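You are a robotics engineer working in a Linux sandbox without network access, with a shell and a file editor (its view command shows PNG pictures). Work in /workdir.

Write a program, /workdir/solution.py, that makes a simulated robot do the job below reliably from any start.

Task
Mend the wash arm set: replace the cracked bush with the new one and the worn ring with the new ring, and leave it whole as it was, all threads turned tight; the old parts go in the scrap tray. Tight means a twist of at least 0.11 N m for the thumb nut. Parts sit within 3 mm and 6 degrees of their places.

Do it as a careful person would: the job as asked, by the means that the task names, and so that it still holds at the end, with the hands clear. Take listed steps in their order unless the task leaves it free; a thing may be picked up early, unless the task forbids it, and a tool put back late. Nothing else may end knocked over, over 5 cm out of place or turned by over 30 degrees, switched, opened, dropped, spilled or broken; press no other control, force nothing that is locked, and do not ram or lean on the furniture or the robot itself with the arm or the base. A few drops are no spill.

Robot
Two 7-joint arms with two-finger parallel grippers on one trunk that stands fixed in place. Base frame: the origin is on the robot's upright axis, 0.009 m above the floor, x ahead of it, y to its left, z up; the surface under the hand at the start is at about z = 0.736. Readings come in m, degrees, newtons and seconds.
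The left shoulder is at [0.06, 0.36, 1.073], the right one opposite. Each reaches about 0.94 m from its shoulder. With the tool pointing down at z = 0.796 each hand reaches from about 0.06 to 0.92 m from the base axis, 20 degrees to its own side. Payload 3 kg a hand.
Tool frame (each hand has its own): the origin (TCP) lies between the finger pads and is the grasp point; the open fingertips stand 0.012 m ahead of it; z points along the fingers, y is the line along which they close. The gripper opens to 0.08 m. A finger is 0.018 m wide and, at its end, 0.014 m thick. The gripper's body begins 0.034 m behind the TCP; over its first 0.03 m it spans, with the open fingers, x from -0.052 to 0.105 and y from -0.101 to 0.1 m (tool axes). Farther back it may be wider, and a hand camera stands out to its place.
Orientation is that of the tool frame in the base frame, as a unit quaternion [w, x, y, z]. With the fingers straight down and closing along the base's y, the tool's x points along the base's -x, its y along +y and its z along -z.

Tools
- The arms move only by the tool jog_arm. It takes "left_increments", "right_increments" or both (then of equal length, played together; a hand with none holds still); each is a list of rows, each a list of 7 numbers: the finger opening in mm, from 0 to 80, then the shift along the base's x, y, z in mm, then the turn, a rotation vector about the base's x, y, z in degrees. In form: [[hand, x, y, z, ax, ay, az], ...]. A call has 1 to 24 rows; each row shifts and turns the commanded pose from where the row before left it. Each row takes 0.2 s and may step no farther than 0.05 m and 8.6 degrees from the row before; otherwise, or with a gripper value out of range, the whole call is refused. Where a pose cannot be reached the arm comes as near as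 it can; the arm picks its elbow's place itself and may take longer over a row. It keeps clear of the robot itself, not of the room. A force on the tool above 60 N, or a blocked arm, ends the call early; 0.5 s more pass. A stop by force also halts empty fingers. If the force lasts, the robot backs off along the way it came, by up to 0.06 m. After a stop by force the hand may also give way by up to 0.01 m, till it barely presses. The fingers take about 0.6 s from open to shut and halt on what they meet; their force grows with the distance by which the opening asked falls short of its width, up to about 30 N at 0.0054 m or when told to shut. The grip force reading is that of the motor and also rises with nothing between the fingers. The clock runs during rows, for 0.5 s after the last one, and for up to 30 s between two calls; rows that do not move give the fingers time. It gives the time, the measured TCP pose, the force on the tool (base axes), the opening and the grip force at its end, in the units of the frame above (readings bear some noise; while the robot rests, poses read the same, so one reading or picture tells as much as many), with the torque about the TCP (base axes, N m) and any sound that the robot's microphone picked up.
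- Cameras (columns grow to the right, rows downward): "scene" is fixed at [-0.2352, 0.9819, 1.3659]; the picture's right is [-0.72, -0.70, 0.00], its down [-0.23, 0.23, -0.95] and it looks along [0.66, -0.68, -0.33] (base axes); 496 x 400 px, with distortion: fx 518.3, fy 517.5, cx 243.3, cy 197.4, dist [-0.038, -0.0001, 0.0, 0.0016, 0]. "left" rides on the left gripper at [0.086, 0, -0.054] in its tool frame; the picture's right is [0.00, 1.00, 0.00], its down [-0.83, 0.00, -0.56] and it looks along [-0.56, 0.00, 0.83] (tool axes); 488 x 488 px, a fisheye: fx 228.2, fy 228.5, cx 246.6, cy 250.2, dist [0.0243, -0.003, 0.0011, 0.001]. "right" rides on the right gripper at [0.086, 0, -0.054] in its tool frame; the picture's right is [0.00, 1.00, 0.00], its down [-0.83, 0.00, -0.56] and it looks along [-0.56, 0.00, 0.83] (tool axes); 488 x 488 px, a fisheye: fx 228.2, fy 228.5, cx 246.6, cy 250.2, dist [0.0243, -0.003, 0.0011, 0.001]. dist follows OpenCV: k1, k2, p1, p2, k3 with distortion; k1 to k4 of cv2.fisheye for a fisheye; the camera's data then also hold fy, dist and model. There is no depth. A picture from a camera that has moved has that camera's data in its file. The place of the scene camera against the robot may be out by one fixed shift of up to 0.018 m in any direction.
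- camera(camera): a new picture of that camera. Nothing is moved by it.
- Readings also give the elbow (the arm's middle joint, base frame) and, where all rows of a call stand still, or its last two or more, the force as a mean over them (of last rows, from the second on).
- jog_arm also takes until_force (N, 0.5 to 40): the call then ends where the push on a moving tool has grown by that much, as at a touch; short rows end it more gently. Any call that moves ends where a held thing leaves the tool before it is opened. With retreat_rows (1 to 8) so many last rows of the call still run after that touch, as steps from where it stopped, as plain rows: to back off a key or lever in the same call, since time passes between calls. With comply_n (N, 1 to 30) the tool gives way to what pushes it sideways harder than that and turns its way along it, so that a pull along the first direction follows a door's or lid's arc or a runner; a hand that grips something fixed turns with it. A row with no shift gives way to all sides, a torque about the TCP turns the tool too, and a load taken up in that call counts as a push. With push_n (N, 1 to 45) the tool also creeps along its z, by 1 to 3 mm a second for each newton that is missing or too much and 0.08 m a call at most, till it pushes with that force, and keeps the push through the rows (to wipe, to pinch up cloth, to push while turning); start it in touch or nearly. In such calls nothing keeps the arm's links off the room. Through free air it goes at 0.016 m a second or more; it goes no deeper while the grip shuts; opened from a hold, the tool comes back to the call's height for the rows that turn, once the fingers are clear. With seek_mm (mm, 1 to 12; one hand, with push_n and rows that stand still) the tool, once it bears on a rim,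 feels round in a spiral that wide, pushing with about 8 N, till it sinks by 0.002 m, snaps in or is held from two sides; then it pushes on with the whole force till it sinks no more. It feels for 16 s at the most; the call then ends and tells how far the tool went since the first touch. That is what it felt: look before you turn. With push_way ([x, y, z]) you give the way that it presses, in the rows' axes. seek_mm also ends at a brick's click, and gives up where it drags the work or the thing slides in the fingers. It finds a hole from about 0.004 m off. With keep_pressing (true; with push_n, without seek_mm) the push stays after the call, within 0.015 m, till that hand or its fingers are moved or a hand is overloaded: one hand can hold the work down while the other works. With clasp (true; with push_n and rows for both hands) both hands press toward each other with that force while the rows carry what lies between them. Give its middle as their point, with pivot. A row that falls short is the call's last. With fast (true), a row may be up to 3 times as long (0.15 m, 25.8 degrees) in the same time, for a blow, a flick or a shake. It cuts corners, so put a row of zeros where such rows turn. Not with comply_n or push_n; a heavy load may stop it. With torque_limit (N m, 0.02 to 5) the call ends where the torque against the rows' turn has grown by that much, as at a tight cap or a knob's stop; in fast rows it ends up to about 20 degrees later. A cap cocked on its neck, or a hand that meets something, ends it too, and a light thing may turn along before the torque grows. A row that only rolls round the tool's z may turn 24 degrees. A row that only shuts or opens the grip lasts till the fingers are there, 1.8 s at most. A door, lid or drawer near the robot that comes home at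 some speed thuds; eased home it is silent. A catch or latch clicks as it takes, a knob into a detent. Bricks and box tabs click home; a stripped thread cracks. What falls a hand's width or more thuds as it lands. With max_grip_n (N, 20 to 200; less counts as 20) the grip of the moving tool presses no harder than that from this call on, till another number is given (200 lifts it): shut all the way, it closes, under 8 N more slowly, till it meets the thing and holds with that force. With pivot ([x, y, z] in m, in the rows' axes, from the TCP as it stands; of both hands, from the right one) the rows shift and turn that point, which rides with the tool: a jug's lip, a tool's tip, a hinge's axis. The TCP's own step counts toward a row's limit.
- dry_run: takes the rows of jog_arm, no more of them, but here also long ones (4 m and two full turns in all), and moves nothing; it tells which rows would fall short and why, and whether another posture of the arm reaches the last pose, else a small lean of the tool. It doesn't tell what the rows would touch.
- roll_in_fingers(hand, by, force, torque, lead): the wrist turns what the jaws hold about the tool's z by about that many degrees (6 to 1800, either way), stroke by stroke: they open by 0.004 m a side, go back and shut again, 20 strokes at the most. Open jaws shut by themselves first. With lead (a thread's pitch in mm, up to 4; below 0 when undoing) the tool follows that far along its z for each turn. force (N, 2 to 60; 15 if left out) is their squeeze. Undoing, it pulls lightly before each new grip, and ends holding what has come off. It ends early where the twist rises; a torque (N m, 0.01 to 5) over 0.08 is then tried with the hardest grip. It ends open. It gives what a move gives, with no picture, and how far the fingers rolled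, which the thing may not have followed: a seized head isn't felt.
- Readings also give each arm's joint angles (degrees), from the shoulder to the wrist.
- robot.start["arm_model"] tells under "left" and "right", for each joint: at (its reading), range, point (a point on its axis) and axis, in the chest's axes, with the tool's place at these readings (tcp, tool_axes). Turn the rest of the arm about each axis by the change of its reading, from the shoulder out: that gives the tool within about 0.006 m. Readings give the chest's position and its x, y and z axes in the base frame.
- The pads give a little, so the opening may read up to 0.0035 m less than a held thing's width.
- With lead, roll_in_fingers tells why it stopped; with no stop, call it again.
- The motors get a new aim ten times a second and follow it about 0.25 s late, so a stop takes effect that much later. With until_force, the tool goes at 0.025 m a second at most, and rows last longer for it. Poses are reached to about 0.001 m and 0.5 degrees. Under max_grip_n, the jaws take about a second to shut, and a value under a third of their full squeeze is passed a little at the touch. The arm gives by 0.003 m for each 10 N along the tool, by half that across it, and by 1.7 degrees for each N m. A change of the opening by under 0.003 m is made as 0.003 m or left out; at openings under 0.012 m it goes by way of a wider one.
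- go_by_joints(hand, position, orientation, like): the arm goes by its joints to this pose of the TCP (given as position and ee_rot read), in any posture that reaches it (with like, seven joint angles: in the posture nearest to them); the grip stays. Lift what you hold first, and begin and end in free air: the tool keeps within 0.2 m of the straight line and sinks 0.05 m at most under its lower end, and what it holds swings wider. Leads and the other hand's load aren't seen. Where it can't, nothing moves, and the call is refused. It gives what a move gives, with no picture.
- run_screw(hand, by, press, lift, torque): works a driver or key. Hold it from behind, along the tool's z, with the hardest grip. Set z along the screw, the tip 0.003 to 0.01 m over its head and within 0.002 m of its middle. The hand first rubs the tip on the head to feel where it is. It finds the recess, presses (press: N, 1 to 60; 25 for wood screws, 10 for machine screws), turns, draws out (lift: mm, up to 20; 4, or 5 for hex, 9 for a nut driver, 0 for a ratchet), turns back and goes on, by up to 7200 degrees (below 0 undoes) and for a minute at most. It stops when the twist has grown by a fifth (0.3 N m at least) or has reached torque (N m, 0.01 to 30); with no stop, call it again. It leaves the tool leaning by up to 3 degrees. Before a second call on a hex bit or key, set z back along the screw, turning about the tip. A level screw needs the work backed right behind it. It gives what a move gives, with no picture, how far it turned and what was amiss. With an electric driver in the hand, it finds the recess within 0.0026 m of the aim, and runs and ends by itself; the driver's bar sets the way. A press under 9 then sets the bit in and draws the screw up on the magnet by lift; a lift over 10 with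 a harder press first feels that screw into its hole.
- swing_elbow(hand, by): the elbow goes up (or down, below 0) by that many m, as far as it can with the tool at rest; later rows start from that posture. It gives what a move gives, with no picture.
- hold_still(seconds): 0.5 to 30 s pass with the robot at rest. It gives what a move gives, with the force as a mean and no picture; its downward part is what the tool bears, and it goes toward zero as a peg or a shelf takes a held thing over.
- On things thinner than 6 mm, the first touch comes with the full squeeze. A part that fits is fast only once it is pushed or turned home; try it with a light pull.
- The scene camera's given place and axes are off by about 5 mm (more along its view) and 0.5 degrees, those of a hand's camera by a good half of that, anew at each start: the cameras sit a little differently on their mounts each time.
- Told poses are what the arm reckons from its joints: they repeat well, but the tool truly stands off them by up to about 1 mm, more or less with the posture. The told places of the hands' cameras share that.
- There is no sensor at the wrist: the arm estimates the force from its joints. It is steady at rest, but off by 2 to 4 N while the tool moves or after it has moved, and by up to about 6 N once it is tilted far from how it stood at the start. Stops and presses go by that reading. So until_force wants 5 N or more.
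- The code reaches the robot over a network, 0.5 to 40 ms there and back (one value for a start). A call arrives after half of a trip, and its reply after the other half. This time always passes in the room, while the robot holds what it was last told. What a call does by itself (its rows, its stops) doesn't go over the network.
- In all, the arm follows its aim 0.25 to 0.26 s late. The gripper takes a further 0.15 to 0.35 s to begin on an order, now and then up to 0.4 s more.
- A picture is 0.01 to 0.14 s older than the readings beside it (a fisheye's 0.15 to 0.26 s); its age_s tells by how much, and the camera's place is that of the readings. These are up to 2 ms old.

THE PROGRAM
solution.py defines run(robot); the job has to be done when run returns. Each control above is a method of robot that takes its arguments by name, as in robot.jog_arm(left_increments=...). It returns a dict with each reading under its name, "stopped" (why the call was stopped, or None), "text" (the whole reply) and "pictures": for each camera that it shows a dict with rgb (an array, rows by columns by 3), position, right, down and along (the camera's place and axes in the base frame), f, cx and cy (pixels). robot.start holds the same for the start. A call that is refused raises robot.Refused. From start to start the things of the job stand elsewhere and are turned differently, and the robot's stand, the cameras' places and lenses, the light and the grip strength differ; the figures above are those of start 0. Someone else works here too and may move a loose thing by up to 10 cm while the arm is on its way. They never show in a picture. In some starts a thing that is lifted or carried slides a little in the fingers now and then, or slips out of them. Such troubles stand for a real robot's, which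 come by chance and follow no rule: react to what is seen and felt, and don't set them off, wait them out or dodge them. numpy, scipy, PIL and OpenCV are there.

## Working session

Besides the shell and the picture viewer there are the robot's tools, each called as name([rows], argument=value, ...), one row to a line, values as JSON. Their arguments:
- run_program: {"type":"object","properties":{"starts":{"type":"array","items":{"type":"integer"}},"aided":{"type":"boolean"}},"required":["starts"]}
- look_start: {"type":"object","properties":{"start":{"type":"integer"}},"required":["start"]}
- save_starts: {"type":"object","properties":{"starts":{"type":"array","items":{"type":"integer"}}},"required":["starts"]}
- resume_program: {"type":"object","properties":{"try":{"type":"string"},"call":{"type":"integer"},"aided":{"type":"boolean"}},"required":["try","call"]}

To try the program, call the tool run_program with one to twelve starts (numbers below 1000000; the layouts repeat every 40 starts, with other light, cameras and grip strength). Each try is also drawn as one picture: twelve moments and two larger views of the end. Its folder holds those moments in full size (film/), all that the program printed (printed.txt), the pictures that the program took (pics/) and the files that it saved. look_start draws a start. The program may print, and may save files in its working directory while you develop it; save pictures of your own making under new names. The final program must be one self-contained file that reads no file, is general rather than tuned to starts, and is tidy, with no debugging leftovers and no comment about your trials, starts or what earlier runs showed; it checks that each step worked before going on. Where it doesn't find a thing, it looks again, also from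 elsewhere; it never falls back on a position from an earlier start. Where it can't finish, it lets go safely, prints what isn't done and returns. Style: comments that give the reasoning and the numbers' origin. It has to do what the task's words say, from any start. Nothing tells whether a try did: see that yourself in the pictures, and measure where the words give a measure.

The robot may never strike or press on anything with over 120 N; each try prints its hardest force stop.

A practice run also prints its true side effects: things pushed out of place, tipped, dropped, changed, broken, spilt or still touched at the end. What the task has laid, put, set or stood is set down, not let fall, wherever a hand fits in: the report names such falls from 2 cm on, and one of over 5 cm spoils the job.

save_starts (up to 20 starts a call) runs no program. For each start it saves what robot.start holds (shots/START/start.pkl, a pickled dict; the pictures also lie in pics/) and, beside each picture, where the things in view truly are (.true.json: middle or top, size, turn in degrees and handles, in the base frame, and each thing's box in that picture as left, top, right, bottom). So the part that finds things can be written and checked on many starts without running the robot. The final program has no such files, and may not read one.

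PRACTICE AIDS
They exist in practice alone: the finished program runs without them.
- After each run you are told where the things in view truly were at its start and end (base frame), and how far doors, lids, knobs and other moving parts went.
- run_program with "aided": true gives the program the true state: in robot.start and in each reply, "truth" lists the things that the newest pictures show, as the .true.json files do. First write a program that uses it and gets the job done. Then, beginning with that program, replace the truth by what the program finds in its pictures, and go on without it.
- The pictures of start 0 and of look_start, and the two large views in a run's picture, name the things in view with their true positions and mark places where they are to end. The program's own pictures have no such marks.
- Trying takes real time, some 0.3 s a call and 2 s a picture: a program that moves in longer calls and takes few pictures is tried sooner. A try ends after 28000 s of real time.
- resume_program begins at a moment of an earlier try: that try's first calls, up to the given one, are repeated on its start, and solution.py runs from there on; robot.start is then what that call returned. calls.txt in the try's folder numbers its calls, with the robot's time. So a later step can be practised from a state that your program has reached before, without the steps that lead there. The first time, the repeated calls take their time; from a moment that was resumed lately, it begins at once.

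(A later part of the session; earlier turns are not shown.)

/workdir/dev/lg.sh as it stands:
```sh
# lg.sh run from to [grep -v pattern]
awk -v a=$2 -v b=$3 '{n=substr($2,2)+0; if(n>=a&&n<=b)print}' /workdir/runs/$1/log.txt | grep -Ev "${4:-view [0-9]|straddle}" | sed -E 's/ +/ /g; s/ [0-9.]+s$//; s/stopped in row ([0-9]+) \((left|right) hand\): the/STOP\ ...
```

View /tmp/a.png

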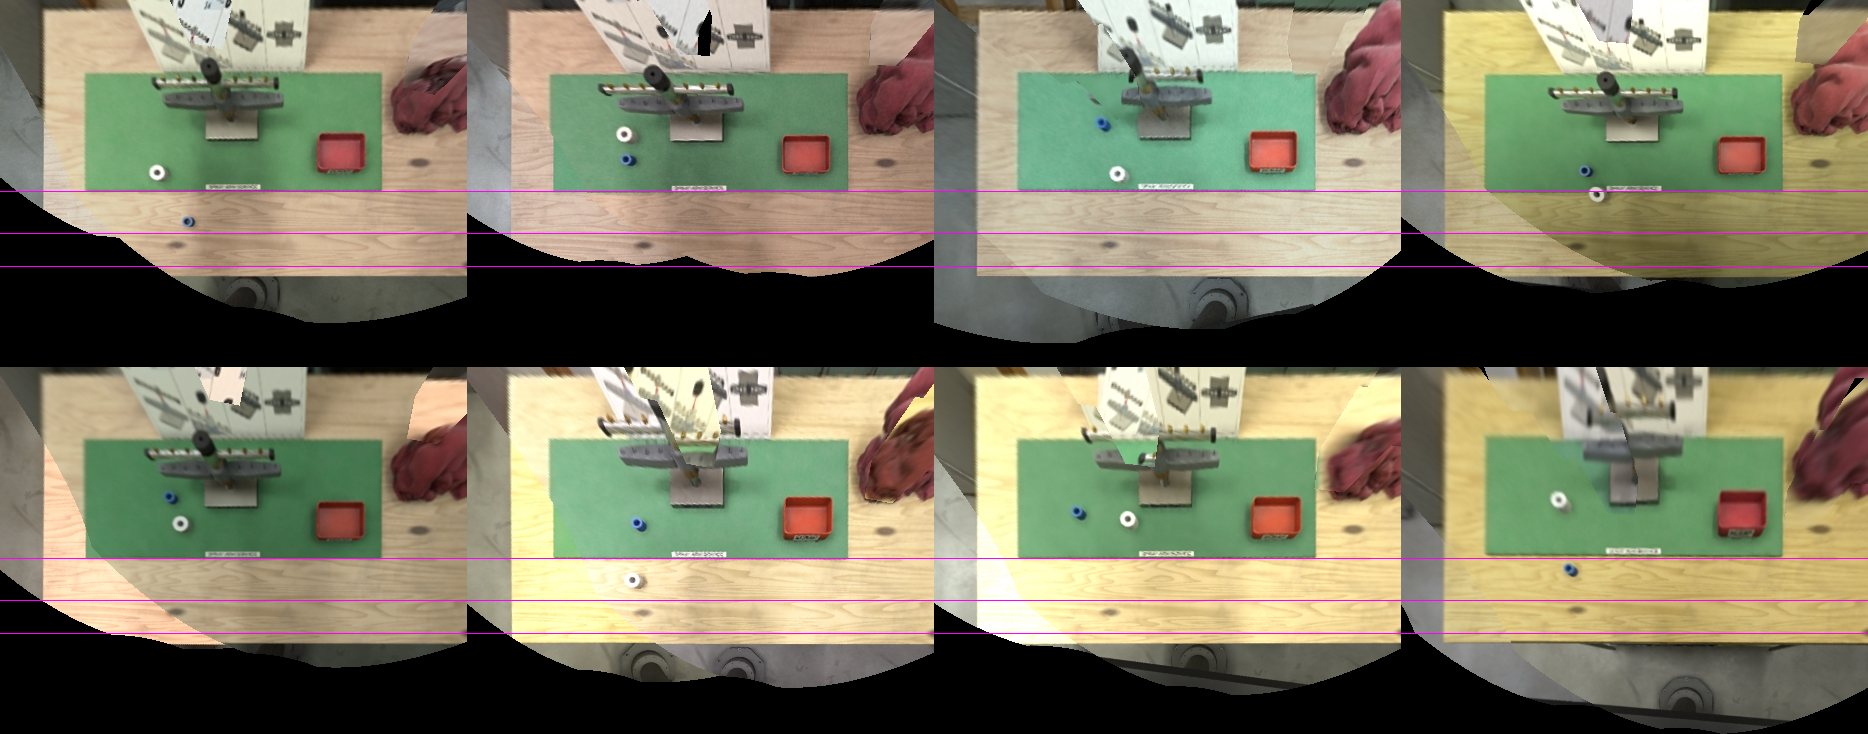

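```bash
cd /workdir; sh dev/lg.sh 013_start28 169 199 'view [0-9]|straddle|lift|see (thumb|steel|scrap|worn|crack)' 150; echo; sh dev/lg.sh 013_start4 182 212 'view [0-9]|straddle|lift|uf.: 12|see (thumb|steel|scrap|worn|crack)' 150 | grep -v "\[ 0. 0. "; sh dev/lg.sh 013_start4 246 248 '' 150;  sh dev/lg.sh 013_start9 206 208 '' 150
```

```text
 270.9 #169 jog_ l 1 [0. 0. 0. 0. 0. 0.] -> [526.8 276.3 763.2] o 40.8 F [0.6 0.6 1.3] M [-0.01, -0.04, -0.07] 
 272.6 #170 jog_ l 6 [ 0. 0. 155.8 0.3 0.2 0. ] -> [526.9 276.4 919.3] o 40.8 F [-0.8 0.1 -1.6] M [0.17, -0.42, -0.19] 
 272.6 #170 > thread new bush
 275.0 #172 jog_ l 8 [ 306.1 -134.2 -0.3 -0.2 -0.4 -5.7] -> [833.3 142.3 919.2] o 40.8 F [-0.6 -0.1 -0.5] M [0.1, -0.27, -0.19] 
 275.0 #173 see stand v39 g1 m 0.93 vis 0.52 [836.7 143.6 753. ] err [ 0.7 -3.4 -0.5] yaw 0.5
 275.0 #173 see new bush v39 g10 m 0.85 vis 1.00 [836. 143.9 903.1] err [-1.1 -1.2 0.1] tilt 0.8/0
 276.5 #174 jog_ l 2 [ 0.7 -0.4 -13.1 0.3 0. -0.3] -> [834.1 141.8 906.6] o 40.8 F [-1. 1. 0.1] M [0.11, -0.25, -0.2] 
 278.2 #175 jog_ l 6 [ -0.1 0.1 -100.5 -0.1 0. -0. ] {uf: 7} -> [834.3 142.2 888.6] o 40.8 F [-0.7 1.5 -0.1] M [0.14, -0.2, -0.17] STOP2 force; the co
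 278.9 #176 jog_ l 1 [ 0. 0. 4.5 -0.1 -0.1 -0. ] {uf: 12} -> [834.1 140.8 892.6] o 40.8 F [-1. 1.7 -2.1] M [0.1, -0.32, -0.27] 
 279.6 #177 jog_ l 1 [ 0. 0. 26.4 -0.1 -0. -0. ] -> [834.1 141.4 918.7] o 40.8 F [ 0.1 1. -1.4] M [0.19, -0.04, -0.08] 
 280.4 #178 jog_ l 1 [-0.1 0.5 0.3 -0.1 -0.1 -0. ] -> [834.2 142. 919.2] o 40.8 F [ 1. -0.2 -1.2] M [0.26, 0.02, 0.04] 
 280.4 #179 see stand v40 g1 m 0.94 vis 0.51 [836.9 143.5 753. ] err [ 0.9 -3.5 -0.5] yaw 0.5
 280.4 #179 see new bush v40 g10 m 0.83 vis 1.00 [837.3 143.9 902.8] err [-0.8 -1.2 -0.2] tilt 0.4/1
 281.8 #180 jog_ l 2 [ -0.3 -0.4 -12.8 -0.1 0. 0.1] -> [834. 141.8 906.5] o 40.8 F [-0.7 1.4 1.6] M [0.07, 0.17, -0.2] 
 283.6 #181 jog_ l 6 [ -0.1 -0.2 -100.1 0.4 0. 0. ] {uf: 7} -> [834.1 142.4 888.2] o 40.8 F [-1.5 2.2 2.5] M [0.13, 0.02, -0.14] STOP2 force; the comm
 284.3 #182 jog_ l 1 [0. 0. 5.2 0.3 0.1 0. ] {uf: 12} -> [834. 142.1 892.2] o 40.8 F [-0.8 0.3 -0.3] M [0.15, -0.12, -0.11] 
 285.0 #183 jog_ l 1 [ 0. 0. 26.8 -0.1 -0.1 -0. ] -> [833.8 141.7 919.5] o 40.8 F [ 0.2 0.7 -0.1] M [0.08, -0.02, -0.11] 
 285.7 #184 jog_ l 1 [ 0.1 -0.1 -0.5 0.2 -0. 0. ] -> [833.8 141.5 919.6] o 40.8 F [ 0. 0.1 -1. ] M [0.15, -0.11, -0.09] 
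 285.7 #185 see stand v41 g1 m 0.95 vis 0.50 [837.2 143.6 753. ] err [ 1.2 -3.4 -0.5] yaw 0.6
 285.7 #185 see new bush v41 g10 m 0.85 vis 1.00 [837. 143.5 903.2] err [-0.1 -1.6 0.2] tilt 0.7/0
 287.4 #186 jog_ l 2 [ 1.7 0.1 -13.2 0.1 0.1 0.1] -> [836.2 141.6 905.8] o 40.8 F [-0.3 0.8 -0.7] M [0.26, -0.07, -0.05] 
 289.1 #187 jog_ l 5 [ -0.7 0. -99.4 -0.2 0.1 -0.1] {uf: 7} -> [836.5 141.4 890. ] o 40.8 F [-0.5 -0.3 -1. ] M [0.24, -0.31, -0.08] STOP2 force; the c
 289.8 #188 jog_ l 1 [ 0. 0. 3.4 -0.3 -0.2 -0. ] {uf: 12} -> [835.7 141.5 893.1] o 40.8 F [ 1.1 -0.5 -1.8] M [0.27, -0.24, -0.12] 
 290.7 #189 jog_ l 1 [ 0. 0. 25.9 0.2 0.1 0. ] -> [835.6 141.8 918.7] o 40.8 F [-1.1 0.1 -0.5] M [0.32, -0.23, -0.13] 
 291.4 #190 jog_ l 1 [-1.6 -0.2 0.3 0.1 0.2 0.1] -> [834.6 141.4 919.3] o 40.8 F [ 1.2 2. -1.1] M [0.18, -0.1, -0.2] 
 291.4 #191 see stand v42 g1 m 0.92 vis 0.53 [836.1 143.6 753. ] err [ 0.1 -3.4 -0.5] yaw 0.5
 291.4 #191 see new bush v42 g10 m 0.83 vis 1.00 [836.6 143.1 902.8] err [-0.4 -1.9 -0.2] tilt 0.6/1
 292.9 #192 jog_ l 2 [ 0.3 1.8 -12.8 0.1 0.2 0. ] -> [834.4 142.8 906.7] o 40.8 F [0.3 0.1 1.5] M [0.08, 0.03, 0.01] 
 294.6 #193 jog_ l 6 [ 0.5 0.4 -100.2 -0.4 -0.3 -0.1] {uf: 7} -> [834.3 143. 887.6] o 40.8 F [ 0.5 -0.2 0.6] M [0.25, 0.05, -0.13] STOP2 force; the co
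 295.5 #194 jog_ l 2 [ 0. 0. 5.9 -0.5 -0.3 -0. ] {uf: 12} -> [834.1 143.3 893.3] o 40.8 F [-0.6 0.5 -1.3] M [0.19, -0.15, -0.24] 
 296.2 #195 jog_ l 1 [ 0. 0. 25.7 0.2 0.1 0. ] -> [834.5 143.9 918.8] o 40.8 F [-0.6 1.4 -0.6] M [-0.06, -0.06, -0.46] 
 296.9 #196 jog_ l 1 [-0.3 -2. 0.2 0.2 0.1 -0.1] -> [834.5 141.1 919.1] o 40.8 F [-0.5 0.8 -1. ] M [0.1, 0.06, -0.47] 
 296.9 #197 see stand v43 g1 m 0.93 vis 0.52 [837.1 143.7 753. ] err [ 1.1 -3.3 -0.5] yaw 0.6
 296.9 #197 see new bush v43 g10 m 0.82 vis 1.00 [837.6 143. 903. ] err [-0.5 -1. 0. ] tilt 0.8/1
 298.6 #198 jog_ l 2 [ -1.2 1.9 -13. 0. 0.2 -0.1] -> [832.8 142.7 906.7] o 40.8 F [ 0.1 0.9 -0.2] M [-0.09, -0.03, -0.24] 
 303.2 #199 jog_ l 6 [ 0.5 0.3 -100.6 0.1 -0.3 0. ] {uf: 7} -> [832.9 143.5 812.4] o 40.8 F [ 1.1 -1.1 0.4] M [0.11, 0.12, -0.14] STOP6 force; the com

 277.7 #182 jog_ l 1 [0. 0. 0. 0. 0. 0.] -> [711.8 322.7 773.3] o 40.5 F [ 1. -1. 0.5] M [0.29, 0.14, 0.01] 
 279.4 #183 > thread new bush
 280.9 #185 jog_ l 4 [ 76.6 -131. 0.2 0.1 0.2 20.6] -> [787.7 191.2 924.1] o 40.5 F [ 0.9 1.4 -1.6] M [0.07, 0.01, -0.39] 
 280.9 #186 see stand v43 g1 m 0.91 vis 0.51 [790.5 193.7 757.4] err [ 1.5 -0.3 0.9] yaw -0.0
 280.9 #186 see new bush v43 g10 m 0.84 vis 1.00 [790. 193.1 908.2] err [ 0.8 -0.1 1.2] tilt 2.0/1
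 282.4 #187 jog_ l 2 [ 0.5 0.7 -13.7 -0.2 -0.1 0.1] -> [788.3 191.8 910.3] o 40.5 F [ 0.1 0.5 -0.6] M [0.14, 0.17, -0.36] 
 284.0 #188 jog_ l 5 [ -0.1 0.1 -99.9 0.2 -0.1 -0.3] {uf: 7} -> [788.8 192.7 891.9] o 40.5 F [0.6 0.4 0.1] M [0.23, 0.01, -0.05] STOP2 force; the comm
 284.8 #189 jog_ l 1 [0. 0. 5.5 0.1 0.1 0. ] {uf: 12} -> [788.6 192.7 897.2] o 40.5 F [ 0.1 0.3 -1.2] M [0.26, -0.02, -0.27] 
 286.2 #191 jog_ l 1 [ 0.1 -0.1 -0.1 -0.2 -0.3 -0.2] -> [789.1 192.4 923.5] o 40.5 F [ 0.1 0.4 -1.7] M [0.26, -0.19, -0.08] 
 286.2 #192 see stand v44 g1 m 0.91 vis 0.49 [790.6 193.4 757.4] err [ 1.6 -0.6 0.9] yaw -0.0
 286.2 #192 see new bush v44 g10 m 0.81 vis 1.00 [791.3 193.5 907.9] err [ 0.2 -0.5 0.9] tilt 0.5/1
 287.7 #193 jog_ l 2 [ -0.6 -0.2 -13.5 0.2 0. 0.2] -> [787.9 191.3 910.5] o 40.5 F [ 1.8 1.3 -1.7] M [0.33, 0.05, -0.38] 
 289.3 #194 jog_ l 6 [ 0.6 0.9 -100.5 0.2 0.1 -0.3] {uf: 7} -> [788.2 192.2 891.6] o 40.5 F [ 1.2 -0.1 -0.8] M [0.24, 0.04, -0.35] STOP2 force; the co
 290.1 #195 jog_ l 1 [0. 0. 5.4 0. 0. 0. ] {uf: 12} -> [788. 192.3 896.4] o 40.5 F [ 1.1 1.2 -1.3] M [0.17, -0.11, -0.51] 
 291.5 #197 jog_ l 1 [ 0.2 -1.2 0. -0.4 -0.2 -0.3] -> [788.2 191.2 924.1] o 40.5 F [ 2.4 -0.4 -2.5] M [0.31, 0.15, -0.16] 
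 291.5 #198 see stand v45 g1 m 0.93 vis 0.48 [790.7 193.4 757.4] err [ 1.7 -0.6 0.9] yaw -0.1
 291.5 #198 see new bush v45 g10 m 0.84 vis 1.00 [790.7 192.4 908.5] err [0.5 0.3 0.5] tilt 1.5/0
 293.1 #199 jog_ l 2 [ 1.6 0.9 -14. 0.3 0.1 0.3] -> [790.2 191.5 909.1] o 40.5 F [ 1.4 0.4 -1.3] M [0.34, -0.06, -0.11] 
 294.6 #200 jog_ l 5 [ -0.4 0.6 -99. -0.2 -0.1 -0.2] {uf: 7} -> [790.5 191.8 894.3] o 40.5 F [-0.3 0.9 -0.8] M [0.11, -0.16, -0.52] STOP2 force; the c
 296.9 #203 jog_ l 1 [-1.6 0.3 0.7 -0.2 -0.1 -0.2] -> [788.6 192.4 923.8] o 40.5 F [ 1.2 1.2 -1.2] M [0.31, -0.07, -0.23] 
 296.9 #204 see stand v46 g1 m 0.90 vis 0.48 [790.7 193.1 757.4] err [ 1.7 -0.9 0.9] yaw -0.0
 296.9 #204 see new bush v46 g10 m 0.83 vis 1.00 [791. 193.3 908.4] err [0.9 0.1 1.4] tilt 1.4/1
 298.4 #205 jog_ l 2 [ 0.5 1.1 -13.9 -0.2 -0.1 0.3] -> [788.5 193.2 910.3] o 40.5 F [-0.6 -0.7 -1. ] M [0.29, -0.05, -0.28] 
 300.2 #206 jog_ l 6 [ 0.6 0.3 -100.4 0.3 0.1 -0.3] {uf: 7} -> [788.1 193.3 890.7] o 40.5 F [-2.3 0.3 0.2] M [0.32, 0.06, -0.29] STOP2 force; the comm
 300.9 #207 jog_ l 1 [0. 0. 6.1 0.2 0.2 0. ] {uf: 12} -> [788.5 193.5 896.6] o 40.5 F [ 1.2 -0.2 -3.7] M [0.38, -0.11, -0.3] 
 302.4 #209 jog_ l 1 [ 0. -1.6 0.6 0.2 0.1 -0.2] -> [788.6 191.7 924.3] o 40.5 F [ 0.1 0.9 -2.2] M [0.26, -0.12, -0.39] 
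 302.4 #210 see stand v47 g1 m 0.91 vis 0.48 [791.1 193.7 757.4] err [ 2.1 -0.3 0.9] yaw 0.0
 302.4 #210 see new bush v47 g10 m 0.83 vis 1.00 [791.4 193. 909. ] err [ 0.4 -0.1 1. ] tilt 0.7/1
 303.8 #211 jog_ l 2 [ -1.1 2. -14.6 0.1 0. -0.2] -> [787.3 193.7 909.9] o 40.5 F [ 1.3 2. -2.3] M [0.12, -0.23, -0.33] 
 308.6 #212 jog_ l 6 [ 0.2 0. -100.2 -0.2 -0.1 0.4] {uf: 7} -> [787.8 193.3 813.6] o 40.5 F [ 0.4 0.6 -0.1] M [0.08, 0.04, -0.19] STOP6 force; the com
 345.5 #246 see stand v56 g1 m 0.88 vis 0.75 [789.7 194.5 757.4] err [0.7 0.5 0.9] yaw -0.3
 345.5 #246 see new ring v56 g10 m 0.81 vis 0.98 [790.7 194.3 905.9] err [ 0.7 -0.6 -0.1] tilt 0.8/0
 347.0 #247 jog_ l 2 [ -1. 0.2 -11.5 -0.1 -0.1 -0. ] -> [788.8 195.7 912.4] o 28.5 F [0.5 1.4 0.7] M [0.04, -0.01, -0.17] 
 348.7 #248 jog_ l 3 [ 1.2 -0.1 -56.4 -0. -0. -0. ] {uf: 7} -> [789.7 194.9 891.2] o 28.5 F [ 2.8 2.5 -1.6] M [-0.11, 0.27, -0.16] STOP2 force; the co
 348.7 #248 > lift left
 302.2 #206 see stand v49 g1 m 0.98 vis 0.76 [801.7 -55.3 745.4] err [-0.3 -0.3 0.9] yaw 0.2
 302.2 #206 see new ring v49 g10 m 0.85 vis 0.98 [801.2 -53.8 894.2] err [0.2 0.1 0.2] tilt 0.5/0
 303.7 #207 jog_ r 2 [ 0.5 -1.5 -11.7 0. -0. -0.4] -> [802.3 -56.4 899.9] o 28.3 F [-0.2 -1.5 -0.5] M [0.03, -0.04, -0.01] 
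 305.4 #208 jog_ r 3 [ -0.4 -0.4 -54.9 0. -0. 0.2] {uf: 7} -> [801.9 -56.6 879.6] o 28.3 F [-1.4 -0.1 -1.7] M [0.14, -0.06, -0.08] STOP2 force; the co
 305.4 #208 > lift right
```

```bash
cd /workdir && wc -l dev/sol.py && sed -n 1,520p dev/sol.py
```

```text
1436 dev/sol.py
"""Mend the wash arm set: swap its cracked bush and worn ring for the new ones.

The set is a stack on the spindle of a loose stand. From the foot up: bush, grey
wash arm, ring, steel rinse arm, thumb nut. The hand nearer to the stand strips the
stack and builds it up again. The other hand fetches and carries what the first
cannot reach; a part changes hands, or grips, by being laid down on the green board.

Everything is found in the hand cameras, by fitting the edges of a model to the
picture. Nothing is trusted to stay put: each part is looked at right before it is
gripped, and its place in the fingers is measured before it is set down.

Lengths are in mm, angles in degrees and forces in N. The sizes of the things were
measured in calibrated pictures; those of the hand come from the robot's data.
"""
import time
from dataclasses import dataclass, field, replace
from functools import lru_cache
from typing import Callable, NamedTuple

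import cv2
import numpy as np
from scipy.spatial.transform import Rotation

CARRY = 166        # TCP over the board in transit: a held part passes 10 over the nut
CLOSE_LOOK = 55    # height over the grip from which a lying part is measured
LEAN = 47          # tool lean at which the palm passes the spindle to reach the bush
MARGIN = 3         # least gap to anything that is not to be touched
TOUCH = 7          # a touch: over the force estimate's error of 2 to 4 N
SETTLE = 0.45      # s: a picture is up to 0.26 s old, and the arm sways a little longer
PITCH = 1.25       # the stud's M8 thread
TIGHT = 0.18       # N m: the 0.11 asked for, and a margin for the wrist's estimate
STROKE = 264       # one turn of the wrist on the nut, of the 328 that its joint has
ATTEMPTS = 8       # grips that one part may take on its way, changes of hand included

UP = np.array([0.0, 0.0, 1.0])


class Mishap(Exception):
    """A step went wrong in a way that a fresh look and another attempt can mend."""


class Stuck(Exception):
    """The job cannot go on."""


# ---------------------------------------------------------------------------------
# Geometry
# ---------------------------------------------------------------------------------

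def turn(x=0.0, y=0.0, z=0.0):
    """The matrix of a rotation vector."""
    return cv2.Rodrigues(np.radians([float(x), y, z]))[0]


def turn_vector(matrix):
    return Rotation.from_matrix(matrix).as_rotvec(degrees=True)


def wrap(angle, period=360):
    return (angle + period / 2) % period - period / 2


def apart(a, b):
    """Horizontal distance."""
    return np.linalg.norm(np.asarray(a)[..., :2] - np.asarray(b)[..., :2], axis=-1)


def grid(*axes):
    return np.stack(np.meshgrid(*axes, indexing="ij"), -1).reshape(-1, len(axes)).astype(float)


class Pose:
    """A frame: its origin p and its axes R."""

    def __init__(self, p=(0, 0, 0), R=np.eye(3)):
        self.p, self.R = np.array(p, float), R

    def world(self, points):
        return np.asarray(points, float) @ self.R.T + self.p

    def local(self, points):
        return (np.asarray(points, float) - self.p) @ self.R

    def __matmul__(self, other):
        return Pose(self.world(other.p), self.R @ other.R)

    def inverse(self):
        return Pose(-self.p @ self.R, self.R.T)

    def nudged(self, by):
        """Shifted by by[:3] and turned by by[3:], both in its own axes."""
        return self @ Pose(by[:3], turn(*by[3:]))

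    @property
    def yaw(self):
        return np.degrees(np.arctan2(-self.R[0, 1], self.R[1, 1]))

    @property
    def tilt(self):
        return np.degrees(np.arccos(min(1, self.R[2, 2])))


def upright(p, yaw):
    return Pose(p, turn(z=yaw))


class Solid(NamedTuple):
    """A box, or the upright cylinder that fills it."""
    low: tuple
    high: tuple
    round: bool = False

    def gap(self, points):
        """How far points stay from it as they come down from above."""
        low, high = np.array(self.low), np.array(self.high)
        off, half = abs(points[:, :2] - (low + high)[:2] / 2), (high - low)[:2] / 2
        beside = np.hypot(*off.T) - half[0] if self.round else (off - half).max(1)
        return np.maximum(beside, points[:, 2] - high[2]).min()

    def hides(self, eye, points):
        """Which of the points lie behind it."""
        rays = points - eye + 1e-9
        a, b = (self.low - eye) / rays, (self.high - eye) / rays
        enter, leave = np.minimum(a, b).max(-1), np.maximum(a, b).min(-1)
        return (enter < leave) & (0 < leave) & (leave < 0.99)

    def points(self):
        """Points throughout it, closer together than the spindle is thick."""
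        if self.round:
            return np.vstack([circle(self.high[0], z, 16)[:, :3] for z in (self.low[2], self.high[2])])
        return grid(*(np.linspace(a, b, int((b - a) / 14) + 2) for a, b in zip(self.low, self.high)))


def block(half_x, half_y, z0, z1):
    return Solid((-half_x, -half_y, z0), (half_x, half_y, z1))


def post(radius, z0, z1):
    return Solid((-radius, -radius, z0), (radius, radius, z1), True)


# ---------------------------------------------------------------------------------
# Models. An outline is an array of edge points, each followed by the edge's
# direction, as seen from an eye. A thing's origin is the middle of its foot, and
# its x runs along its long side.
# ---------------------------------------------------------------------------------

def line(a, b, step=3.0):
    a, b = np.array(a, float), np.array(b, float)
    length = np.linalg.norm(b - a)
    count = max(2, int(length / step))
    along = (np.arange(count)[:, None] + 0.5) / count
    return np.hstack([a + along * (b - a), np.tile((b - a) / length, (count, 1))])


def circle(radius, z, count=48, x=0):
    angle = np.arange(count) * 2 * np.pi / count
    out = np.column_stack([np.cos(angle), np.sin(angle), np.zeros(count)])
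    return np.hstack([radius * out + (x, 0, z), np.cross(UP, out)])


def both_ends(edges):
    """The edges, and the same again half a turn round."""
    edges = np.vstack(edges)
    return np.vstack([edges, edges * (-1, -1, 1, -1, -1, 1)])


def rectangle(x, y, z, step=4):
    return both_ends([line((x, -y, z), (x, y, z), step), line((x, y, z), (-x, y, z), step)])


def grazing(eye, radius, side):
    """Where a ray from the eye grazes a circle round the origin, in the plane."""
    angle = np.arctan2(eye[1], eye[0]) + side * np.arccos(min(1, radius / np.hypot(*eye)))
    return radius * np.array([np.cos(angle), np.sin(angle)])


def drum(eye, radius, z0, z1, bore):
    """An upright cylinder with a bore: its top, its flanks and the near side of its foot."""
    edges = [circle(radius, z1), circle(bore, z1, 24)]
    if np.hypot(*eye[:2]) > 1.5 * radius:
        foot = circle(radius, z0)
        edges.append(foot[foot[:, :2] @ eye[:2] > radius ** 2])
        for side in (1, -1):
            flank = grazing(eye[:2], radius, side)
            edges.append(line((*flank, z0), (*flank, z1), 2))
    return np.vstack(edges)


def rod(eye, stations, z0, z1, rounding):
    """The flanks of a level bar with rounded corners on either side of a hub; stations are (x, half width)."""
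    edges = []
    for side in (1, -1):
        ends = []
        for x, half in stations:
            z = z0 + rounding if side * eye[1] > half else z1 - rounding
            corner = np.array([side * (half - rounding), z])
            ends.append((x, *(corner + grazing(eye[1:] - corner, rounding, -side))))
        edges += [line(a, b, 4) for a, b in zip(ends, ends[1:])]
    return np.vstack(edges + [edge * (-1, 1, 1, -1, 1, 1) for edge in edges])


def wash_arm_outline(eye):
    marks = [line((149.6, -7, 15), (149.6, 7, 15), 1.2)]
    for x, y in ((50, 0), (80, 3), (110, 0), (135, 3)):     # the nozzles' slots
        marks += [line((x + side, y - 3, 21), (x + side, y + 3, 21), 2) for side in (1, -1)]
    blades = rod(eye, [(26, 17.2), (60, 19), (144, 11.4)], 2, 19.5, 4)
    return np.vstack([both_ends(marks), blades, drum(eye, 25, 0, 28, 9)])


def rinse_arm_outline(eye):
    marks = [line((139.5, -5, 16), (139.5, 5, 16), 1)]
    marks += [circle(4.9, 16.5, 12, x) for x in (45, 78, 111)]  # the brass nozzles
    tubes, caps = rod(eye, [(20, 6.5), (128, 6.5)], 3.5, 16.5, 6.5), rod(eye, [(131, 7.5), (139, 7.5)], 2.5, 17.5, 3)
    return np.vstack([both_ends(marks), tubes, caps, drum(eye, 18, 0, 22, 9)])


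def tray_outline(eye):
    """Its rim and the near side of its narrower foot."""
    foot = rectangle(59, 44, 2)
    return np.vstack([rectangle(64.5, 49.5, 29), foot[np.cross(eye - foot[:, :3], foot[:, 3:])[:, 2] > 0]])


def finger_outline(opening):
    """The black pads and white fingers as the hand's own camera sees them, in tool axes."""
    ends = np.array([[(9, 9.2, -4), (9, 9.2, 8)], [(9, 14.1, -4), (9, 14.1, 8)],
                     [(9, 1, 9), (9, 8, 9)], [(-9, 1, -5.5), (-9, 7, -5.5)],
                     [(7, 9.2, -4.8), (-7, 9.2, -4.8)], [(9, 15.3, -6), (9, 24.9, -20)]])
    ends[..., 1] += opening / 2
    return np.vstack([line(*(pair * (1, side, 1)), 1.2) for pair in ends for side in (1, -1)])


def hand_solids(opening):
    """In tool axes: palm, wrist, the box opposite the camera, and the splayed fingers."""
    solids = [block(20, 102, -100, -33), block(45, 45, -200, -100),
              Solid((-53, -18, -100), (-20, 18, -44))]
    for side in (1, -1):
        for inner, outer, z0, z1 in ((0, 14.5, -5, 12), (3, 21, -14, -5), (9, 28, -33, -14)):
            y0, y1 = sorted(side * (opening / 2 + y) for y in (inner, outer))
            solids.append(Solid((-10, y0, z0), (10, y1, z1)))
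    return solids


@lru_cache
def hand_points(opening):
    camera = Solid((20, -24, -100), (112, 24, -46))
    return np.vstack([solid.points() for solid in hand_solids(opening) + [camera]])


@dataclass(eq=False)
class Thing:
    name: str
    outline: Callable
    solids: list
    patch: np.ndarray     # level points on its upper side that show its colour
    colour: tuple         # logs of red to green, blue to green and green to the board's
    long: bool = True     # whether its yaw matters
    pose: Pose = field(default=None, kw_only=True)


@dataclass(eq=False)
class Part(Thing):
    width: float = 0      # between the jaws
    seat: float = 0       # its foot over the board when it sits on the spindle
    grip: float = 16      # TCP over its foot: the fingertips, 12 lower, stay off the board
    back: float = 0       # TCP from its bore, towards the camera
    lean: float = 0       # of the tool, at the spindle

    @property
    def height(self):
        return max(solid.high[2] for solid in self.solids)


def round_part(name, colour, radius, height, bore=9, neck=0, **handling):
    return Part(name, lambda eye: drum(eye, radius, neck, height, bore), [post(radius, 0, height)],
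                circle((radius + bore) / 2, height, 16)[:, :3], colour, False, 2 * radius, **handling)


def make_bush(name, colour):
    return round_part(name, colour, 21, 16, seat=40, grip=16.5, lean=LEAN)


def make_ring(name, colour):
    # Any lower, and the palm would stand on the stud while the ring is in its seat.
    return round_part(name, colour, 15, 14, seat=84, grip=16.5)


def make_nut():
    return round_part("thumb nut", (0.02, -0.02, -0.75), 18, 18, bore=4, neck=5, seat=121)


def make_wash_arm():
    # Its hub sits too deep for the fingers, so it is held by a blade, so far out
    # that the box on the hand's back passes the spindle by 8.
    patch = both_ends([line((30, y, 17), (140, y, 17), 12) for y in (-8, 8)])[:, :3]
    return Part("grey wash arm", wash_arm_outline, [post(25, 0, 28), block(150, 19, 2, 22)], patch,
                (-0.03, 0.03, -0.15), width=38, seat=56, grip=14.5, back=69)


def make_rinse_arm():
    # Steel mirrors whatever is round it; only the brass nozzles have a colour of their own.
    patch = both_ends([circle(2, 18, 4, x) for x in (45, 78, 111)])[:, :3]
    return Part("steel rinse arm", rinse_arm_outline, [post(18, 0, 22), block(140, 8, 0, 21)], patch,
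                (0.18, -0.8, -0.35), width=36, seat=98, grip=15)


def make_stand():
    base = rectangle(74.3, 58.8, 12.4)      # the plate's top face, inside its bevel
    return Thing("stand", lambda eye: base, [block(75, 60, 0, 13), post(14, 0, 40), post(8, 0, 133)],
                 rectangle(66, 50, 12.4, 12)[:, :3], (0.02, -0.06, 0.1))


def make_tray():
    walls = [Solid((-65, y, 0), (65, y + 4, 30)) for y in (-50, 46)]
    walls += [Solid((x, -50, 0), (x + 4, 50, 30)) for x in (-65, 61)]
    return Thing("scrap tray", tray_outline, walls, grid(range(-54, 55, 12), range(-40, 41, 10), [29]), (0.85, -0.2, -0.7))


BOARD = np.array([175, 440])    # half sizes of the green board; its x points away from the robot
BOARD_THICKNESS = 6
BOARD_COLOUR = (-0.39, -0.29)   # its logs of red and blue to green where grey things look grey
TRAY_FLOOR = 4
# Other things stand behind the board and beside it, so the hand keeps out of there.
OFF_LIMITS = [Solid((178, -250, 0), (500, 250, 280)), Solid((-100, -800, 0), (300, -435, 150))]


# ---------------------------------------------------------------------------------
# Vision
# ---------------------------------------------------------------------------------

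def sample(image, pixels):
    pixels = np.asarray(pixels, np.float32)
    values = cv2.remap(image, pixels.reshape(len(pixels), -1, 2), None, cv2.INTER_LINEAR)
    return values.reshape(pixels.shape[:-1] + image.shape[2:])


def gradients(image):
    return cv2.Scharr(image, -1, 1, 0) / 32, cv2.Scharr(image, -1, 0, 1) / 32


def edge_directions(log_image, blur):
    """Each pixel's edge direction as cosine and sine of twice its angle.

    Contrast beyond 3 % a pixel counts no more, so that faint edges weigh as much as
    glaring ones, and grain next to nothing.
    """
    gx, gy = gradients(log_image)
    tensor = np.dstack([(gy * gy - gx * gx).sum(2), -2 * (gx * gy).sum(2), (gx * gx + gy * gy).sum(2)])
    tensor = cv2.GaussianBlur(tensor, (0, 0), blur)
    return tensor[..., :2] / (tensor[..., 2:] + 0.03 ** 2)


def doubled(directions):
    angle = 2 * np.arctan2(directions[..., 1], directions[..., 0])
    return np.stack([np.cos(angle), np.sin(angle)], -1)


def is_green(log_colours):
    red, green, blue = np.moveaxis(log_colours, -1, 0)
    return (green - red > 0.14) & (green - blue > 0.1) & (green > np.log(45))


class View:
    """A picture from a hand's camera. mount corrects the camera's told place, in tool axes."""

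    def __init__(self, picture, tool, opening, mount):
        self.lens, self.tool, self.opening = picture, tool, opening
        axes = np.column_stack([picture["right"], picture["down"], picture["along"]])
        self.told = tool.inverse() @ Pose(1000 * np.asarray(picture["position"]), axes)
        self.set_mount(mount)
        image = cv2.GaussianBlur(np.asarray(picture["rgb"], np.float32), (0, 0), 0.7)
        self.gradients = gradients(image)
        self.log = np.log(image + 5)
        # Exposure and colour cast change from picture to picture; the board is the reference.
        green = self.log[is_green(self.log)]
        self.grey = (np.median(green, 0) - np.insert(BOARD_COLOUR, 1, 0) if len(green) > 2000
                     else np.log([140.0] * 3))

    def set_mount(self, mount):
        self.mount, self.camera = mount, self.tool @ mount @ self.told

    def project(self, points):
        lens, seen = self.lens, self.camera.local(points)
        off_axis = np.hypot(seen[..., 0], seen[..., 1]) + 1e-9
        angle = np.arctan2(off_axis, seen[..., 2])
        scale = angle * np.polyval([*lens["dist"][::-1], 1], angle ** 2) / off_axis
        return seen[..., :2] * scale[..., None] * (lens["f"], lens["fy"]) + (lens["cx"], lens["cy"])

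    def sees(self, points, blockers=()):
        """Which points lie in the image circle, behind neither the hand nor a (pose, solids)."""
        pixels, size = self.project(points), len(self.log)
        seen = (apart(pixels, (self.lens["cx"], self.lens["cy"])) < 0.52 * size)
        seen &= (abs(pixels - size / 2) < size / 2 - 4).all(-1)
        for pose, solids in [(self.tool, hand_solids(self.opening)), *blockers]:
            eye, local = pose.local(self.camera.p), pose.local(points[seen])
            seen[seen] = ~np.any([solid.hides(eye, local) for solid in solids], 0)
        return seen

    def likeness(self, log_colours, colour):
        """From 0 to 1. Strong colours vary more with the light, and brightness most."""
        red, green, blue = np.moveaxis(log_colours - self.grey, -1, 0)
        spread = [0.13 + 0.25 * np.hypot(*colour[:2])] * 2 + [0.45]
        off = (np.stack([red - green, blue - green, green], -1) - colour) / spread
        return np.exp(-0.5 * (off ** 2).sum(-1))

    def nearest_edges(self, points, directions, reach):
        """For each model point the best edge within reach pixels: its pixel, normal and weight."""
        pixels = self.project(points)
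        normals = (self.project(points + 0.1 * directions) - pixels)[:, ::-1] * (-1, 1)
        normals /= np.linalg.norm(normals, axis=1, keepdims=True) + 1e-12
        offsets = np.arange(-reach - 0.5, reach + 0.6, 0.5)
        across = pixels[:, None] + offsets[:, None] * normals[:, None]
        slope = sum(sample(g, across) * normals[:, None, k, None] for k, g in enumerate(self.gradients))
        slope = cv2.GaussianBlur(np.linalg.norm(slope, axis=-1), (3, 1), 0)
        before, at, after = slope[:, :-2], slope[:, 1:-1], slope[:, 2:]
        peaks = at * ((at > before) & (at >= after)) * np.exp(-(offsets[1:-1] / reach) ** 2)
        best = np.arange(len(points)), peaks.argmax(1)
        before, at, after, found = before[best], at[best], after[best], peaks[best] > 0
        offset = offsets[best[1] + 1] + found * 0.25 * (before - after) / np.minimum(before - 2 * at + after, -1e-6)
        # Grain makes slopes of 1 to 2 grey levels a pixel.
        return pixels + offset[:, None] * normals, normals, found * at ** 2 / (at ** 2 + 2.5 ** 2)

    def plan(self, centre, radius, cell):
        """A level square of points round centre, the colours seen there and which are seen."""
        axis = np.arange(-(radius // cell), radius // cell + 1) * cell
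        points = centre + np.dstack([*np.meshgrid(axis, axis), np.zeros((len(axis),) * 2)])
        seen = cv2.resize(np.float32(self.sees(points[::3, ::3])), points.shape[:2]) > 0.9
        return points, sample(self.log, self.project(points)), seen

    def candidates(self, thing, centre, radius, allowed, count=4):
        """Likely poses of an upright thing at allowed places within radius of centre, at centre's height.

        The picture is flattened onto the level of the thing's upper side. There it
        looks the same wherever it lies, so one template of edges and colour finds it.
        """
        cell, level = 2.0, thing.patch[0, 2]
        edges = thing.outline(np.array([0.1, 0, 1000]))
        edges = edges[abs(edges[:, 2] - level) < 7]
        rim = int(np.hypot(*edges[:, :2].T).max() / cell) + 1
        points, colours, seen = self.plan(centre + level * UP, radius + rim * cell, cell)
        layers = np.dstack([edge_directions(colours, 0.7), self.likeness(colours, thing.colour)])
        layers = np.float32(layers * seen[..., None])
        yaws = np.arange(0, 180, 2.0) if thing.long else [self.tool.yaw]
        scores = []
        for yaw in yaws:
            template, axes = np.zeros((2 * rim + 1, 2 * rim + 1, 3), np.float32), turn(z=yaw)
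            x, y = np.rint(edges[:, :3] @ axes.T / cell).astype(int).T[:2] + rim
            np.add.at(template[..., :2], (y, x), doubled(edges[:, 3:] @ axes.T) / len(edges))
            x, y = np.rint(thing.patch @ axes.T / cell).astype(int).T[:2] + rim
            np.add.at(template[..., 2], (y, x), 0.6 / len(x))
            scores.append(cv2.matchTemplate(layers, template, cv2.TM_CCORR))
        score, best_yaw, points = np.max(scores, 0), np.argmax(scores, 0), points[rim:-rim, rim:-rim]
        score[~allowed(points)] = -1
        poses = []
        for _ in range(count):
            at = np.unravel_index(score.argmax(), score.shape)
            poses.append(upright(points[at] - level * UP, yaws[best_yaw[at]]))
            score[apart(points, points[at]) < 12] = -1
        return poses


class Fit(NamedTuple):
    pose: Pose
    match: float      # the share of the visible outline that lies on an edge
    visible: float    # the share of the outline that is in view


def fit(views, outline, pose, play, solids=(), blockers=(), reaches=(8, 5, 3, 2), mount_play=(0,) * 6):
    """Move an outline onto the edges in the views.

    play is the expected error of pose, as three shifts and three turns in its own axes;
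    0 fixes one. mount_play frees the views' mount in the same way. solids are the
    thing's own, which hide parts of its outline. Each round looks for edges in a
    narrower band, and edges that disagree with the rest lose their weight.
    """
    play, mounts = np.array([*play, *mount_play], float), [view.mount for view in views]
    free, state, pairs = np.flatnonzero(play), np.zeros(12), []

    def misses(state):
        placed = pose.nudged(state[:6])
        for view, mount in zip(views, mounts):
            view.set_mount(mount.nudged(state[6:]))
        return np.concatenate([((view.project(placed.world(points)) - pixels) * normals).sum(1)
                               for view, points, pixels, normals, _ in pairs])

    for reach in reaches:
        placed, pairs, shares = pose.nudged(state[:6]), [], []
        for view in views:
            edges = outline(placed.local(view.camera.p))
            seen = view.sees(placed.world(edges[:, :3]), [*blockers, *([(placed, solids)] if solids else [])])
            shares.append(seen.mean())
            if seen.sum() > 12:
                points, directions = edges[seen, :3], edges[seen, 3:] @ placed.R.T
                pairs.append((view, points, *view.nearest_edges(placed.world(points), directions, reach)))
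        if not pairs:
            return Fit(placed, 0, 0)
        strength, miss = np.concatenate([pair[-1] for pair in pairs]), misses(state)
        slopes = np.column_stack([(misses(state + 0.05 * np.eye(12)[k]) - miss) / 0.05 for k in free])
        step = np.zeros(len(free))
        for scale in np.geomspace(reach / 2, max(0.5, reach / 6), 6):
            weighted = slopes.T * strength / (1 + ((miss + slopes @ step) / scale) ** 2) ** 2
            step = -np.linalg.solve(weighted @ slopes + np.diag(play[free] ** -2),
                                    weighted @ miss + state[free] / play[free] ** 2)
        state[free] += step
        miss = misses(state)
    return Fit(pose.nudged(state[:6]), np.mean(strength * np.exp(-miss ** 2)), np.mean(shares))


def sight_fingers(view):
    """Where the fingers appear to be, as a nudge of the tool, or None if they can't be made out.

    The camera sits up to 8 mm off its told place. The fingers are always in the picture
    and their true place is known, so they tell that error.
    """
    edges = finger_outline(view.opening)
    shifts = grid(np.arange(-9, 10, 3), np.arange(-9, 10), np.arange(-9, 10)) @ turn(y=36).T  # x along the view
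    points = view.tool.world(edges[:, :3] + shifts[:, None])
    pixels = view.project(points)
    expected = doubled(view.project(points + 0.1 * edges[:, 3:] @ view.tool.R.T) - pixels)
    agreement = (sample(edge_directions(view.log, 1.3), pixels) * expected).sum(-1).mean(1)
```

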